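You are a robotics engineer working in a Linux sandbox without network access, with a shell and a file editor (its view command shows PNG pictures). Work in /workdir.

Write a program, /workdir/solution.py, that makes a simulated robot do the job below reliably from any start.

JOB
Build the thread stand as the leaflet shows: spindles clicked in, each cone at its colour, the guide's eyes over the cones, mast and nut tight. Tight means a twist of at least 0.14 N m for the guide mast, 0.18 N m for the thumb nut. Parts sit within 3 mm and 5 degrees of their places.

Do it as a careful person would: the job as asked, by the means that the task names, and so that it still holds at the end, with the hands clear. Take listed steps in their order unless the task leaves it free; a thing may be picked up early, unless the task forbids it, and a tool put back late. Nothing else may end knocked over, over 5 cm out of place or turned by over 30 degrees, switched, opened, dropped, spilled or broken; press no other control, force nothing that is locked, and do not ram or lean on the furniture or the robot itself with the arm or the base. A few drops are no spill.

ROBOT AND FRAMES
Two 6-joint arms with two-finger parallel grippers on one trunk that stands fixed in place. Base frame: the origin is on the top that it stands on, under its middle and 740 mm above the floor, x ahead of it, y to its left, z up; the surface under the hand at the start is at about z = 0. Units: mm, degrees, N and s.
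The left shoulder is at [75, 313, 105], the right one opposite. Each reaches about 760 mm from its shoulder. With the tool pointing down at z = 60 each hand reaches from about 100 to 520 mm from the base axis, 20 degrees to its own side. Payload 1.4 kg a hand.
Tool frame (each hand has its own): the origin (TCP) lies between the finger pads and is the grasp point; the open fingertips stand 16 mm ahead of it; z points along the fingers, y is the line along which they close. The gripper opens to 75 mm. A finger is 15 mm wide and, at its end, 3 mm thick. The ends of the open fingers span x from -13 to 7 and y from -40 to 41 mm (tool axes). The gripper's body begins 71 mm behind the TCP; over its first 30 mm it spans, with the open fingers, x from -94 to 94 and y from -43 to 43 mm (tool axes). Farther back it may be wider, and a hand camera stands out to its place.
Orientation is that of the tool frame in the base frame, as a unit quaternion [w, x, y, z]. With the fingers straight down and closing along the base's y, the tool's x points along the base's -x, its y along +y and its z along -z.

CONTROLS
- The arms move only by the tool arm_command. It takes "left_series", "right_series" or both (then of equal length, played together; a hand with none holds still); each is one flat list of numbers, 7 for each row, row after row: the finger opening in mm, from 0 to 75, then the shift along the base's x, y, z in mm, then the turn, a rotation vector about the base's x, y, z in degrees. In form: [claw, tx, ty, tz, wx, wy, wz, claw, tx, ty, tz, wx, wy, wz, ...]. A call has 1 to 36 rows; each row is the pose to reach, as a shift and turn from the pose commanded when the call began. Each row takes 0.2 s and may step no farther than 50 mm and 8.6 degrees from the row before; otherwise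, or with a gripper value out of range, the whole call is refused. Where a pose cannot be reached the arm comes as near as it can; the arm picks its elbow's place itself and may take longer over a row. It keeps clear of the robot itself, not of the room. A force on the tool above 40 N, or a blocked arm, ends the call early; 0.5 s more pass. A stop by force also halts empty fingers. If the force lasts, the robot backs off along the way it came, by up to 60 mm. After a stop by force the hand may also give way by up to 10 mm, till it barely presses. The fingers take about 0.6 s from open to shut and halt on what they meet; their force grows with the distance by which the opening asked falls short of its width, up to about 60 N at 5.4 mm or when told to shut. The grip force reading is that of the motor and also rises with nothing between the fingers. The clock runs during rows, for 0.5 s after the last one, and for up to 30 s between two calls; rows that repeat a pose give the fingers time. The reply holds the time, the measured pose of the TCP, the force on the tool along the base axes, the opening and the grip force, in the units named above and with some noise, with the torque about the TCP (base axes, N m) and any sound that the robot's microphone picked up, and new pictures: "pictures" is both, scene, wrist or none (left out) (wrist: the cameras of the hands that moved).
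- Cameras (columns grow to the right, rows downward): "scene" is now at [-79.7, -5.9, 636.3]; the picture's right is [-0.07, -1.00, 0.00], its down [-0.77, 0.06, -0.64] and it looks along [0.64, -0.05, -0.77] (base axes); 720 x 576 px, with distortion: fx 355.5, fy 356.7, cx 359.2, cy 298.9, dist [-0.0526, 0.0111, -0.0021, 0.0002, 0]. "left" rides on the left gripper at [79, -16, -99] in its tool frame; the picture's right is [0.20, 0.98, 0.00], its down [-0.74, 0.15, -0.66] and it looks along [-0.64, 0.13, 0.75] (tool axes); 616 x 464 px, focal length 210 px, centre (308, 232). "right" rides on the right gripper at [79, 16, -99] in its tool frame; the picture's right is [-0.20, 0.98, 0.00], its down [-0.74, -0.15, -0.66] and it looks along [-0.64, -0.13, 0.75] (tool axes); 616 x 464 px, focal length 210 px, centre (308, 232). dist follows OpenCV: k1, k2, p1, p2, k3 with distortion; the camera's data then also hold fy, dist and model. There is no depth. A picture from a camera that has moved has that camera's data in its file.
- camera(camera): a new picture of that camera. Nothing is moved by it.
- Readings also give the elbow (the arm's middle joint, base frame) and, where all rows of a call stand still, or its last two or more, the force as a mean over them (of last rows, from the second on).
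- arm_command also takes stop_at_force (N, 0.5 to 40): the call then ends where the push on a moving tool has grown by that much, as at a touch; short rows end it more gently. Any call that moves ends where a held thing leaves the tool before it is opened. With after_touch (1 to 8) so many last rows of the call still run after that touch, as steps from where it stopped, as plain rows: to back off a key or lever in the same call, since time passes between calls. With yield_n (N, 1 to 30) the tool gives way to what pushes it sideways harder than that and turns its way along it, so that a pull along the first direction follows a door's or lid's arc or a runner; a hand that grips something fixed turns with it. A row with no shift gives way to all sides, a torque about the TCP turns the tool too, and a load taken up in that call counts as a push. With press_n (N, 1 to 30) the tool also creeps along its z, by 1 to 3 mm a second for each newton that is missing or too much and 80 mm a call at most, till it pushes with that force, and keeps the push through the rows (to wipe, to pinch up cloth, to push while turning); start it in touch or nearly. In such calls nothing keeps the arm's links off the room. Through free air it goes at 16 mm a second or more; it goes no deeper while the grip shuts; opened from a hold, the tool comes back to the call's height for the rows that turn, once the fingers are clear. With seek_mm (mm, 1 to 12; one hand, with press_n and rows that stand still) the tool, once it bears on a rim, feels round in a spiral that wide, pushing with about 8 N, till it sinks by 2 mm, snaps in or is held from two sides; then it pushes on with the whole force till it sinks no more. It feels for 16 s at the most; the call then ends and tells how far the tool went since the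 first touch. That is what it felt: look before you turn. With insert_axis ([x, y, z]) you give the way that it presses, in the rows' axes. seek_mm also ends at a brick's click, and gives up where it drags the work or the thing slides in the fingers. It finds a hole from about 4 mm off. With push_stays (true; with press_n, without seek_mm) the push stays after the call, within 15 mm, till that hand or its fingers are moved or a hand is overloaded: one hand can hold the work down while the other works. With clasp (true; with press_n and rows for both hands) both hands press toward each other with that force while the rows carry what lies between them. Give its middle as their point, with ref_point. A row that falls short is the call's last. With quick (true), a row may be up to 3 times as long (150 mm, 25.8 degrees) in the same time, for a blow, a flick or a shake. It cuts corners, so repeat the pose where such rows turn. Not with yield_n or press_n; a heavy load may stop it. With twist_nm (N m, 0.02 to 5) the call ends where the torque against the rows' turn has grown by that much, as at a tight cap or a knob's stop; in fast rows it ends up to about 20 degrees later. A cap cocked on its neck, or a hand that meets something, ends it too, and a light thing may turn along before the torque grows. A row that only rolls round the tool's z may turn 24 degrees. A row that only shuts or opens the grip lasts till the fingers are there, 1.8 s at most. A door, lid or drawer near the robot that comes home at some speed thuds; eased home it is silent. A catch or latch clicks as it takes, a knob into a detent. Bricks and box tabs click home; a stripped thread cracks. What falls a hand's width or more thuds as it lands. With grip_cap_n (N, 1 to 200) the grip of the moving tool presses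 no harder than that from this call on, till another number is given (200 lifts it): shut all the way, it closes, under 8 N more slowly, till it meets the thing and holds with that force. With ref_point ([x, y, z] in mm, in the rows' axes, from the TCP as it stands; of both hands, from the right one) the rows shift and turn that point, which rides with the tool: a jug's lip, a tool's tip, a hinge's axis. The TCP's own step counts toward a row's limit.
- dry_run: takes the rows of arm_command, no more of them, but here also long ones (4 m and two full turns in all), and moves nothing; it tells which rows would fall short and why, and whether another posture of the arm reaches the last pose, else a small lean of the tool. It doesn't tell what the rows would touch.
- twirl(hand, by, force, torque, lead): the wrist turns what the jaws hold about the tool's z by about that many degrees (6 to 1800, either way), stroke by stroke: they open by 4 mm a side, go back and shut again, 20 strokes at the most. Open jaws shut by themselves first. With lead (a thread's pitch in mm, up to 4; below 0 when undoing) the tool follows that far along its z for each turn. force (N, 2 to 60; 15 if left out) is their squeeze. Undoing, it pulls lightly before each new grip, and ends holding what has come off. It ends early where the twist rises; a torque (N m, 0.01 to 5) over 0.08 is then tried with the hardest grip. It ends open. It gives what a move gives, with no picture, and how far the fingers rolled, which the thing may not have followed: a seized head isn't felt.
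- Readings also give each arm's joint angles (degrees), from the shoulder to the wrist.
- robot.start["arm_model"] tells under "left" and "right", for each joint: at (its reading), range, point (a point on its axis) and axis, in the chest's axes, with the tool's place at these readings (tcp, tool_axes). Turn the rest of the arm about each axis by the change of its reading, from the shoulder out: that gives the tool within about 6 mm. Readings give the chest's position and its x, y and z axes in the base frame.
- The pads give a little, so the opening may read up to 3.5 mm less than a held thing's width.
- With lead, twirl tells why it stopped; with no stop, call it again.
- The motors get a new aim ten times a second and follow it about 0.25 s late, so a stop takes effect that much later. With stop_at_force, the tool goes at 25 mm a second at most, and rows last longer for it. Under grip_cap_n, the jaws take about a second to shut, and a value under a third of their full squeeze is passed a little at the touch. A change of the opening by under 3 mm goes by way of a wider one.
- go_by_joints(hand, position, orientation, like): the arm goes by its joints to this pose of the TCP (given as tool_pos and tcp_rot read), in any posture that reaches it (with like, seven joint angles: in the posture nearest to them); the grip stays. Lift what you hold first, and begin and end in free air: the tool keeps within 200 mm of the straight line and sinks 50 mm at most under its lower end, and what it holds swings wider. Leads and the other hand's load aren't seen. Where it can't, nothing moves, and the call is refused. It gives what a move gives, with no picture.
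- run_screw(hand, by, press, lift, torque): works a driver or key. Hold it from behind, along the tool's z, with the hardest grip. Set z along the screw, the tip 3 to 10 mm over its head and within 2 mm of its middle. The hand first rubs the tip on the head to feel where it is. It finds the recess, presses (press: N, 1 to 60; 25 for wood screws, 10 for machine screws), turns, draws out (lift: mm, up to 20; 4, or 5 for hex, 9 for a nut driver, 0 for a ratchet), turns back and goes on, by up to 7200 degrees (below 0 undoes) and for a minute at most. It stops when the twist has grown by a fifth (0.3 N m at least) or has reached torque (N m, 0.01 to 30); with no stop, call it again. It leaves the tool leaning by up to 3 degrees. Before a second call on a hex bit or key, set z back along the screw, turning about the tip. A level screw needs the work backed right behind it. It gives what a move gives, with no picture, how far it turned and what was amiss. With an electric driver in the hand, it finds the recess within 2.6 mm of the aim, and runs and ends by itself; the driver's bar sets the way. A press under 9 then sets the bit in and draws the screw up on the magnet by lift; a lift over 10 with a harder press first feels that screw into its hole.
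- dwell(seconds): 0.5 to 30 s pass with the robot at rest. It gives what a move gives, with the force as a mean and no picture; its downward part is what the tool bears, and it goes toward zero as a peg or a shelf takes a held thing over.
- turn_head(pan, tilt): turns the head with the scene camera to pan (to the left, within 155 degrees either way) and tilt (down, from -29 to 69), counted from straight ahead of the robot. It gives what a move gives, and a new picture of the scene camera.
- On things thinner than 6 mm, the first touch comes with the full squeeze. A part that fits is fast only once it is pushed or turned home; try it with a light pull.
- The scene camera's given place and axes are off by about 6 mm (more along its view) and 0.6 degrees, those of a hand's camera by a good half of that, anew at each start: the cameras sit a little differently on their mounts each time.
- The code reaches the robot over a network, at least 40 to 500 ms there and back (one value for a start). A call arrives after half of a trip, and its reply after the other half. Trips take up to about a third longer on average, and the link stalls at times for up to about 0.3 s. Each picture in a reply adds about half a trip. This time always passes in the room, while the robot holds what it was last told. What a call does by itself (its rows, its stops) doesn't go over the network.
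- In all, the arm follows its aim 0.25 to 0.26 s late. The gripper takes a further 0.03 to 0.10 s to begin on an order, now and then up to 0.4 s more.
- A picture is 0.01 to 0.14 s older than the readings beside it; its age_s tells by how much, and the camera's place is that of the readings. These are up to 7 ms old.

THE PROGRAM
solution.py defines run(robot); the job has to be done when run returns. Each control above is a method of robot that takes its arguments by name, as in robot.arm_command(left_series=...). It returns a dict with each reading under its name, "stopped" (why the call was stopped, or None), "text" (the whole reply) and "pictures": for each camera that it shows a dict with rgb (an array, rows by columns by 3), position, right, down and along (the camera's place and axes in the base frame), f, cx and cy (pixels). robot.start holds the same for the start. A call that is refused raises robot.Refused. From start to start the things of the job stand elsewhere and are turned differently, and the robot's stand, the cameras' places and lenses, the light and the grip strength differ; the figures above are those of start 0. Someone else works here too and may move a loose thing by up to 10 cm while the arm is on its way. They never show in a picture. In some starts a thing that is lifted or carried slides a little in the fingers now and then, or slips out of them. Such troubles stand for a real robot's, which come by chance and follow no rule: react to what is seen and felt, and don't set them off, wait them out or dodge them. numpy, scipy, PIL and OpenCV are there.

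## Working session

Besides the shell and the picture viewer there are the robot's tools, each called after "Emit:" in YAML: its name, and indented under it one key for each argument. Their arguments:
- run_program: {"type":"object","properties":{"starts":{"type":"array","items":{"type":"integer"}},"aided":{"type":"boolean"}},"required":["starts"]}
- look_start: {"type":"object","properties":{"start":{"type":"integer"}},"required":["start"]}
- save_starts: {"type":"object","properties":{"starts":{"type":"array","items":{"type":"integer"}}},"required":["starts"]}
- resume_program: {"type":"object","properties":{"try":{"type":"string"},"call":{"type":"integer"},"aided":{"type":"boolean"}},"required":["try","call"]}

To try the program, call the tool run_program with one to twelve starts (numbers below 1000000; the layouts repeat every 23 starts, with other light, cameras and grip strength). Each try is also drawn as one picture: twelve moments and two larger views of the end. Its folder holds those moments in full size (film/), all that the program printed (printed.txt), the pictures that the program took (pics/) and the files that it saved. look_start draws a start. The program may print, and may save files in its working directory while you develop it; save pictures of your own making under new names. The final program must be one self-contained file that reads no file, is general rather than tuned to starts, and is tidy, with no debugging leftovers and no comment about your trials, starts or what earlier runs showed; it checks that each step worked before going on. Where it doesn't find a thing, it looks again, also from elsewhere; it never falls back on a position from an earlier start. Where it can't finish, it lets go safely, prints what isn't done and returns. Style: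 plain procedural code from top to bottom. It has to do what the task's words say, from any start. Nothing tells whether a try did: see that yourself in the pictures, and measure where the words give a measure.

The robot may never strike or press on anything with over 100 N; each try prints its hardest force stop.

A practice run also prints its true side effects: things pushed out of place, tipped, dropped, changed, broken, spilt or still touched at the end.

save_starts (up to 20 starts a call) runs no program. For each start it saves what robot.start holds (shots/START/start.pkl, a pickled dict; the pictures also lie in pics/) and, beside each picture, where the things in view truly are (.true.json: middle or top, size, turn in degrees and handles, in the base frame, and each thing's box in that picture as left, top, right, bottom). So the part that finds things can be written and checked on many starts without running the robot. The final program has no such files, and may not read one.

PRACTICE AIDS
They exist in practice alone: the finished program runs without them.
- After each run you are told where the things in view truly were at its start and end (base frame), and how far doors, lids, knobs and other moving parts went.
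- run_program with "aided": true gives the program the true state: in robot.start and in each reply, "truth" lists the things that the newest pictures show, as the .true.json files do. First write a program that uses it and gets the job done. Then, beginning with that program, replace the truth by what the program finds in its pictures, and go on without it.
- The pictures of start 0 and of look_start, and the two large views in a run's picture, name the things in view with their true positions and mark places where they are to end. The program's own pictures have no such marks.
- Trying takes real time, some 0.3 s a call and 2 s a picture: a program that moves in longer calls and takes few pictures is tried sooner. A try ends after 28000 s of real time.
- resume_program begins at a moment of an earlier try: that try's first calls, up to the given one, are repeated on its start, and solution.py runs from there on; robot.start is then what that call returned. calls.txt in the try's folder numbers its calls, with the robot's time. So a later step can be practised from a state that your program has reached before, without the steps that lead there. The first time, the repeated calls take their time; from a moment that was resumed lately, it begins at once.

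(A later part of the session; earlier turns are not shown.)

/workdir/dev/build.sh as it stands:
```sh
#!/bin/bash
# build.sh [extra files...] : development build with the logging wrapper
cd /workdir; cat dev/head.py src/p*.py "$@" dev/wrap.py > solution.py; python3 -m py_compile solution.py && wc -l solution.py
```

```bash
cd /workdir; cat src/p8*.py src/p9*.py; cat dev/head.py dev/wrap.py
```

```text
# ------------------------------------------------------------------ picking up

def miss_of(pose, goal):
    """The shift and turn from a pose to a goal."""
    return np.r_[goal[0] - pose[0], turn_vector(goal[1] @ pose[1].T)]


def settle(hand, pose_of, goal, spread, tries=5):
    """Nudges the arm until a pose that rides with the tool is within a spread of its goal. Returns the distance left."""
    allowed = np.diag(1 / spread)
    for _ in range(tries):
        miss = miss_of(pose_of(), goal)
        dbg("   miss", miss[:3], miss[3:] / DEG)
        if norm(allowed @ miss) < 1:
            break
        nudge(hand, pose_of()[0], miss, allowed)
    return norm(pose_of()[0] - goal[0])


def shift(hand, goal, speed=0.5, learn=True):
    follow(hand, straight(hand, goal, speed), learn)


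def note_grasp(hand, name):
    """The part now rides with the hand, and the shut fingers have centred it between them."""
    hand_over(name, hand)
    doubt(name, np.r_[0.7, 2.5, 0.7, np.array([2, 1.2, 2]) * DEG])
    PARTS[name]["handled"] = True

    def pinched():
        return chain(own_pose(name), (GRIPS[PARTS[name]["kind"]]["height"] * UP, np.eye(3)))
    rates, (place, axes) = sensitivity(pinched, [name]), pinched()
    rows = np.array([rates[1], np.cross(axes[:, 2], [0, 1, 0]) @ rates[3:]])
    information = np.diag(1 / np.array([0.3, 0.4 * DEG]) ** 2)
    fuse(rows, information, -information @ [place[1], axes[1, 2]])


def grasp(hand, name, grip):
    """Goes to a part, makes sure that it is there, and shuts the fingers on it."""
    kind, arm = PARTS[name]["kind"], ARMS[hand]

    def aim():
        return chain(part_pose(name), grip)
    arm["failed"].append(aim())
    park(OTHER[hand])
    arm["grip"] = GRIPS[kind]["opening"]
    travel(hand, joints_for(hand, raised(aim(), GRIPS[kind]["rise"])))
    view = look(hand, name, reach=280)
    if view["seen"][name] is False:
        raise Trouble(f"the {kind} is not where it was")
    find_missing(view, [other for other, seen in view["seen"].items() if seen is False])
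    if room_for(hand)(joints_for(hand, raised(aim(), 15))) < -4:
        raise Trouble(f"something is in the way to the {kind}")
    shift(hand, raised(aim(), 3), 0.3)
    if look(hand, name, reach=0)["seen"][name] is False:
        raise Trouble(f"the {kind} is not between the fingers")
    if settle(hand, lambda: tool_pose(hand), aim(), pose_spread(1.2, 1.2, 1.5, 4)) > 5:
        raise Trouble(f"the fingers don't get to the {kind}")
    set_grip(hand, 0)
    dbg("gap", arm["gap"], miss_of(tool_pose(hand), aim())[:3])
    if abs(arm["gap"] + 1.5 - GRIPS[kind]["width"]) > 5:
        raise Trouble(f"the fingers missed the {kind}")
    arm["failed"].pop()
    note_grasp(hand, name)


def check_hold(hand, *also):
    """Makes sure that the part is still in the fingers, and sees how it lies there."""
    name = held_by(hand)
    before = own_pose(name)  # dbg
    if ARMS[hand]["gap"] < 3:
        raise Trouble(f"the {PARTS[name]['kind']} slipped out of the fingers")
    view = look(hand, name, *also, reach=0)
    if not view["seen"][name] and measure(view, name, 0.55, 3.5 * looseness(name)) is False:
        raise Trouble(f"the {PARTS[name]['kind']} has shifted in the fingers")
    dbg("  held", ARMS[hand]["gap"], miss_of(before, own_pose(name)) / np.r_[1, 1, 1, DEG, DEG, DEG])


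def pick(hand, name, grip):
    grasp(hand, name, grip)
    shift(hand, raised(tool_pose(hand), GRIPS[PARTS[name]["kind"]]["rise"]), 0.3)
    check_hold(hand)


# ------------------------------------------------------------------ setting down

def carrying(hand, goal):
    """The tool's pose that brings the held part to a pose."""
    return chain(goal, invert(own_pose(held_by(hand))))


def height_over(name, seat):
    return (part_pose(name)[0] - seat_pose(seat)[0])[2]


def off_axis(name, seat):
    return norm((part_pose(name)[0] - seat_pose(seat)[0])[:2])


def bring_over(hand, name, seat):
    """Carries the held part over its seat. Returns the spin that it is to have there."""
    kind = PARTS[name]["kind"]
    costs = place_costs(hand, kind, invert(own_pose(name)), seat, surroundings(name))
    spin = min(costs, key=costs.get)
    if costs[spin] == np.inf:
        raise Trouble(f"the {kind} is held so that it can't be set in place")
    travel(hand, joints_for(hand, carrying(hand, seat_pose(seat, seat["entry"] + 15, spin))))
    return spin


def insert(hand, name, seat):
    """Brings the held part to its seat and lowers it into the hole or onto the pin."""
    kind, entry, spin = PARTS[name]["kind"], seat["entry"], bring_over(hand, name, seat)
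    spread = (pose_spread(0.6, 2.5, 1.5, 1.5) if kind == "guide" else
              pose_spread(0.6, 2.5, 1, 10) if kind in ("mast", "spindle", "nut") else pose_spread(1.1, 3, 2, 10))
    below = ["plate"] + [other for other, part in PARTS.items() if part["holder"] == "plate" and off_axis(other, seat) < 10]
    check_hold(hand, *below)
    for attempt in range(10):
        shift(hand, carrying(hand, seat_pose(seat, entry + 4, spin)), 0.2)
        check_hold(hand, *below)
        place, axes = seat_pose(seat, entry, spin)
        goal = place + 0.6 * np.sqrt(max(attempt - 1, 0)) * rot_z(2.4 * attempt)[:, 0], axes
        settle(hand, lambda: part_pose(name), raised(goal, 3), spread * (1 + (kind in COLOURS)))
        for push in (8, 14):
            shift(hand, carrying(hand, raised(goal, -push)), 0.08, learn=False)
            dbg("  lowered", miss_of(seat_pose(seat, entry), part_pose(name))[:3], ARMS[hand]["force"])
            if height_over(name, seat) < entry - 3.2:
                check_hold(hand, *below)
                dbg("  lowered", miss_of(seat_pose(seat, entry), part_pose(name))[:3], lean(part_pose(name)) / DEG)
                if height_over(name, seat) < entry - 2.5 and off_axis(name, seat) < 5:
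                    return
    raise Trouble(f"the {kind} does not go on")


def lower(hand, name, seat, height, speed):
    """Takes the held part down its pin to a height over its seat. Returns the pose that it is to have there."""
    spin = heading(seat_pose(seat)[1].T @ part_pose(name)[1])
    goal = seat_pose(seat, height, spin - wrap(spin, np.pi / 2) * (name == "guide" and seat["base"] == "plate"))
    shift(hand, carrying(hand, goal), speed, learn=False)
    return goal


def withdraw(hand, height):
    joints = ARMS[hand]["joints"]
    follow(hand, paced(hand, [lifted(hand, joints, part) for part in np.linspace(0, height, 6)], 0.4))


def let_go(hand, name, holder):
    """Opens the fingers and draws them up, clear of the part."""
    grip = GRIPS[PARTS[name]["kind"]]
    if PARTS[name]["holder"] == hand:
        hand_over(name, holder)
    set_grip(hand, min(grip["width"] + 18, 75))
    withdraw(hand, grip["rise"])


def set_down(hand, name, seat):
    """Sets the held part on the table."""
    bring_over(hand, name, seat)
    check_hold(hand)
    settle(hand, lambda: part_pose(name), lower(hand, name, seat, 5, 0.2), pose_spread(5, 2, 1.5, 10))
    lower(hand, name, seat, -3, 0.08)
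    hand_over(name, None)
    place, spin = part_pose(name)[0], heading(seat["pose"][1].T @ part_pose(name)[1])
    set_part(name, PARTS[name]["kind"], (np.r_[place[:2], seat["pose"][0][2]], seat_pose(seat, 0, spin)[1]),
             pose_spread(4, 0.1, 0.1, 3))
    let_go(hand, name, None)
    if look(hand, name, reach=220)["seen"][name] is False:
        raise Trouble(f"the {PARTS[name]['kind']} did not stay as it was set down")


# ------------------------------------------------------------------ fastening

def inspect(hand, name, seat):
    """Sees how a part sits that was let go on its pin or in its hole."""
    kind = PARTS[name]["kind"]
    spread = pose_spread(0.2, 2, 0.4, 0) if kind in ("mast", "spindle", "nut") else pose_spread(1, 3, 1, 3)
    set_part(name, kind, spun(seat["pose"], heading(own_pose(name)[1])), spread, "plate")
    view = look(hand, "plate", name, reach=220)
    seen = view["seen"][name]
    if not seen:
        seen = measure(view, name, 0.6, pose_spread(1, 30, 4, 3))
    dbg("PLACED", name, view["seen"][name], seen, own_pose(name)[0] - seat["pose"][0], lean(own_pose(name)) / DEG, wrap(heading(own_pose(name)[1]), np.pi / 2) / DEG)
    if seen is False:
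        hand_over(name, None)
        raise Trouble(f"the {kind} is not in its place")
    if not sits_well(name, seat):
        raise Trouble(f"the {kind} does not sit well")


def sits_well(name, seat):
    askew = name == "guide" and abs(wrap(heading(own_pose(name)[1]), np.pi / 2)) > 2 * DEG
    return norm(own_pose(name)[0] - seat["pose"][0]) < 2.5 and lean(own_pose(name)) < 3.5 * DEG and not askew


def press(hand, point, force):
    """Presses straight down at a point for a moment."""
    joints = ARMS[hand]["joints"]
    way = np.linalg.solve(jacobian(hand, joints, point), np.r_[-UP, 0, 0, 0])
    rest, push = joints + leads(hand, joints, way), pushing(hand, joints, point, -force * UP)
    play(hand, [rest + share * push for share in (0.2, 0.4, 0.6, 0.8, 1, 1)])
    dbg("  press", force, ARMS[hand]["force"], miss_of(pose_at(hand, joints), tool_pose(hand))[:3])
    relax(hand)


def click_in(hand, name, seat):
    """Presses a spindle, harder and harder, until it is heard to click."""
    lower(hand, name, seat, 0, 0.08)
    for force in (6, 9, 13, 18):
        press(hand, part_pose(name)[0], force)
        if "snap" in ROBOT["heard"] or "click" in ROBOT["heard"]:
            let_go(hand, name, "plate")
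            return
        check_hold(hand, "plate")
    raise Trouble("the spindle does not click in")


def slide_on(hand, name, seat):
    """Takes a part down its pin, well centred, as far as there is room for the hand."""
    if not seat["stop"]:
        goal = lower(hand, name, seat, 6, 0.2)
        check_hold(hand, "plate")
        settle(hand, lambda: part_pose(name), goal, pose_spread(0.9, 3, 1.5, 1 if name == "guide" else 10), 3)
    lower(hand, name, seat, seat["stop"] - 2, 0.15)
    dbg("  down", miss_of(seat_pose(seat, seat["stop"]), part_pose(name))[:3], ARMS[hand]["force"])
    let_go(hand, name, "plate")


def holds_twist(hand, point):
    """Whether the gripped part stands firm against a steady clockwise twist well above the one asked for."""
    joints = ARMS[hand]["joints"]
    way = np.linalg.solve(jacobian(hand, joints, point), np.r_[0, 0, 0, -UP])
    for torque in (0.35, 0.5, 0.65):
        rest, twist = joints + leads(hand, joints, way), pushing(hand, joints, point, 0 * UP, -torque * UP)
        play(hand, [rest + 0.7 * twist] + [rest + twist] * 3)
        dbg("  twist", torque, ARMS[hand]["torque"], ARMS[hand]["force"], miss_of(pose_at(hand, joints), tool_pose(hand))[5] / DEG)
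        firm = ARMS[hand]["torque"][2] > 0.38
        if firm:
            break
    relax(hand)
    return firm


def screw_on(hand, name, seat):
    """Turns a part down its thread, stroke by stroke, until it is tight."""
    kind = PARTS[name]["kind"]
    lower(hand, name, seat, max(height_over(name, seat) - 6, 0), 0.08)
    grip, middle = invert(own_pose(name)), bearing(hand, seat_pose(seat)[0])
    grip = chain((np.zeros(3), rot_z(np.arctan2(grip[1][0, 1], grip[1][1, 1]))), grip)
    set_part(name, kind, raised(seat["pose"], height_over(name, seat)), pose_spread(0.2, 1.5, 0.2, 0), "plate")

    def joints_at(angle):
        return joints_for(hand, chain((part_pose(name)[0], rot_z(angle)), grip))

    def arc(end, speed):
        across = tool_pose(hand)[1][:, 1]
        now = middle + wrap(np.arctan2(-across[0], across[1]) - middle)
        return paced(hand, [joints_at(angle) for angle in np.linspace(now, end, 30)], speed)

    def end_of_arc(step):
        angle, world = middle, surroundings(name)
        while abs(angle - middle) < 80 * DEG and joint_margin(joints_at(angle + step)) > 5 * DEG and stance_cost(
                hand, pose_at(hand, joints_at(angle + step)), GRIPS[kind]["opening"], 0, world) < 9:
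            angle += step
        return angle
    first, last = end_of_arc(2 * DEG), end_of_arc(-2 * DEG)
    dbg("screw", height_over(name, seat), first / DEG, last / DEG)
    set_grip(hand, 0, 20)
    for stroke in range(45):
        place, near_end = part_pose(name)[0], height_over(name, seat) < 1.8
        path = arc(last, 0.6 if near_end else 0.9)
        commands = [command + pushing(hand, joints, place, -2 * UP) for command, joints in zip(led(hand, path), path)]
        stopped = play(hand, commands + [commands[-1], path[-1] + ARMS[hand]["ease"]], twist_nm=0.25)["stopped"]
        dbg("  stroke", stroke, ARMS[hand]["torque"], miss_of(seat_pose(seat), chain(tool_pose(hand), invert(grip)))[:3], ARMS[hand]["gap"])
        tight = stopped and holds_twist(hand, place)
        set_grip(hand, GRIPS[kind]["width"] + 18)
        doubt(name, pose_spread(0, 0.7, 0, 0))
        if stopped or stroke % 2 == 0:
            look(hand, *(["mast", "guide"] if kind == "nut" else []), name, "plate", reach=0)
            dbg("  height", height_over(name, seat), wrap(heading(own_pose("guide")[1]), np.pi / 2) / DEG)
        if tight and height_over(name, seat) < 2:
            withdraw(hand, GRIPS[kind]["rise"])
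            return
        follow(hand, arc(first, 1))
        set_grip(hand, 0, 20)
    raise Trouble(f"the {kind} does not get tight")


# ------------------------------------------------------------------ the job

def occupant(kind, seat):
    """The part of this kind that is already on the seat's pin or in its hole, if any."""
    return next((name for name, part in PARTS.items() if part["kind"] == kind and part["holder"] and off_axis(name, seat) < 5
                 and height_over(name, seat) < seat["entry"] - 2.5 and lean(part_pose(name)) < 15 * DEG), None)


def fetch(kind, seat):
    """Brings a part of this kind to the mouth of its seat, if need be by way of a handier place. Returns hand and name."""
    for _ in range(4):
        names = [name for name in PART_KINDS if PART_KINDS[name] == kind and not PARTS.get(name, {}).get("holder")]
        if all(name in missing() and not (name in PARTS and in_rack(name)) for name in names):
            survey()
            if names[0] in missing():
                seek(names[0])
        names = [name for name in names if name not in missing() or (name in PARTS and in_rack(name))]
        if not names:
            raise Trouble(f"no {kind} is to be found")
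        plan = next_move(names, seat)
        if plan is NO_PLAN:
            raise Trouble(f"there is no way to get hold of the {kind}")
        hand, name = plan["hand"], plan["name"]
        dbg("PLAN", name, hand, plan["cost"], np.arctan2(-plan["grip"][1][2, 0], -plan["grip"][1][2, 2]) / DEG, part_pose(name)[0], plan["seat"]["pose"][0])
        pick(hand, name, plan["grip"])
        if plan["seat"] is seat:
            ROBOT["heard"] = ""
            insert(hand, name, seat)
            return hand, name
        set_down(hand, name, plan["seat"])
    raise Trouble(f"the {kind} can't be brought to its place")


def recover(kind, seat):
    """Frees the hands after a step has gone wrong, and looks where everything is."""
    for hand, arm in ARMS.items():
        name = held_by(hand)
        if name:
            set_grip(hand, 0)
        if name and arm["gap"] < 3:
            if name == occupant(kind, seat):
                set_part(name, kind, spun(seat["pose"], heading(part_pose(name)[1])), pose_spread(1, 6, 2, 10), "plate")
            else:
                hand_over(name, None)
                PARTS[name]["misses"] = 3
                snap(hand), snap("scene")  # dbg
        elif name and name == occupant(kind, seat):
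            let_go(hand, name, "plate")
        elif name:
            set_down(hand, name, seat_on(None, free_spots(name, part_pose(name)[0])[0]))
        if arm["grip"] == 0:
            set_grip(hand, GRIPS[kind]["opening"])
    survey()


def install(kind, seat, fasten):
    """Puts a part of this kind in its place, and tries again after anything that goes wrong."""
    for attempt in range(6):
        keep_state(f"{kind} {seat['pose'][0]}")
        try:
            if attempt:
                recover(kind, seat)
            else:
                glance()
            name = occupant(kind, seat)
            if name:
                plan = direct_plan(name, part_pose(name), dict(seat, entry=0))
                if plan is NO_PLAN:
                    raise Trouble(f"there is no way to get hold of the {kind}")
                hand = plan["hand"]
                grasp(hand, name, plan["grip"])
            else:
                hand, name = fetch(kind, seat)
            fasten(hand, name, seat)
            inspect(hand, name, seat)
            return
        except Trouble as trouble:
            print(f"Trying again, as {trouble}.")
            dbg("TROUBLE", trouble)
            if "to be found" in str(trouble): raise  # dbg
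    raise Trouble(f"the {kind} could not be put in its place")


def steps():
    """The leaflet's steps, each with what it needs: its parts' kinds and seats, and the way to fasten them."""
    holes = HOLE_OFFSET * CORNERS
    return [("mast", [("mast", seat_on("plate", (0, 0, 0), 13))], screw_on),
            ("spindles", [("spindle", seat_on("plate", hole - 12 * UP, 12)) for hole in holes], click_in),
            ("felt pads", [("pad", seat_on("plate", hole, 94, 32)) for hole in holes], slide_on),
            ("adapters", [("adapter", seat_on("plate", hole + 10 * UP, 84, 22)) for hole in holes], slide_on),
            ("cones", [(colour, seat_on("plate", hole + 10 * UP, 84))
                       for colour, hole in zip(PARTS["plate"]["colours"], holes)], slide_on),
            ("guide", [("guide", seat_on("plate", 165 * UP, 26))], slide_on),
            ("thumb nut", [("nut", seat_on("plate", 181 * UP, 10))], screw_on)]


def run(robot):
    start_belief()
    start_arms(robot)
    for hand in SIDE:
        park_high(hand)
    survey()
    for hand in SIDE:
        park(OTHER[hand])
        calibrate(hand)
    dbg("missing", missing())
    for title, seats, fasten in steps():
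        for kind, seat in hardest_first(seats):
            install(kind, seat, fasten)
    for hand in SIDE:
        park(hand)
    snap("scene")  # dbg
import os as _os; _os.environ["OMP_NUM_THREADS"]=_os.environ["OPENBLAS_NUM_THREADS"]="1"


# ---- development wrapper (not part of the final program)
import pickle as _pickle, time as _time, os as _os, traceback as _tb, sys as _sys
np.set_printoptions(suppress=True, linewidth=170, precision=2)
cv2.setNumThreads(1)
_LOG = []
_NOTES = []
def dbg(*a):
    line = f"[{len(_LOG) - 1}] " + " ".join(f"{x:.2f}" if isinstance(x, float) else str(x) for x in a)
    _NOTES.append(line)
    if _os.environ.get("ECHO"): print(line)
    elif not _os.environ.get("REPLAY"): open("dbg.txt", "a").write(line + "\n")
_STATE = ("BELIEF", "PARTS", "ARMS", "WOOD", "RACK_HOLES", "BOXES", "JOB")
def keep_state(tag=""):
    dbg("STATE", tag)
    if not _os.environ.get("REPLAY"):
        _pickle.dump({k: globals()[k] for k in _STATE if k in globals()}, open(f"state_{len(_LOG) - 1}.pkl", "wb"))
        _pickle.dump(_LOG, open("log.pkl", "wb"))
def load_state(blob):
    for k, v in _pickle.loads(blob).items():
        globals()[k].clear()
        (globals()[k].extend if isinstance(v, list) else globals()[k].update)(v)
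def _lite(r):
    r = dict(r)
    r["pictures"] = {c: {k: v for k, v in p.items() if k != "rgb"} for c, p in (r.get("pictures") or {}).items()}
    return r
class _Logged:
    def __init__(self, robot):
        self.robot, self.start, self.Refused = robot, robot.start, robot.Refused
        _LOG.append(dict(name="start", args={}, r=_lite(robot.start)))
    def __getattr__(self, name):
        def call(**k):
            t = _time.time()
            f, who = _sys._getframe(1), []
            while f and f.f_code.co_name != "run": who.append(f.f_code.co_name); f = f.f_back
            e = dict(name=name, args=k, who=who[::-1], cpu=_time.process_time(), cmd={h: a.get("command") for h, a in ARMS.items()}, band={h: np.copy(a.get("band")) for h, a in ARMS.items()})
            try: r = getattr(self.robot, name)(**k)
            except self.Refused as x:
                _LOG.append(dict(e, r=None, refused=str(x))); dbg("REFUSED", name, str(x)[:200]); raise
            _LOG.append(dict(e, r=_lite(r), dt=_time.time() - t))
            if r.get("stopped"): dbg("STOPPED", r["stopped"])
            for line in r["text"].split("\n"):
                if not line.startswith(("clock", "left_", "right_", "chest", "head pan", "left joints", "right joints")) and name != "camera" and line.strip(): dbg("TEXT", line[:200])
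            return r
        return call
_run = run
def run(robot):
    t = _time.time()
    try: _run(_Logged(robot))
    except Exception:
        dbg(_tb.format_exc()); print(_tb.format_exc()[-600:])
    finally:
        keep_state("end"); print("calls", len(_LOG), "cpu", round(_time.process_time()), "real", round(_time.time() - t))
def resume(robot, path):
    load_state(open(path, "rb").read()); ROBOT["robot"] = robot; note_reply(robot.start)
```

```bash
cd /workdir; dev/build.sh; free -m; df -h /workdir | tail -1; du -sh runs
```

```text
1930 solution.py
               total        used        free      shared  buff/cache   available
Mem:            3987         295        3720          13         190        3692
Swap:              0           0           0
/dev/vda        252G  2.1G   80G   3% /
639M	runs
```

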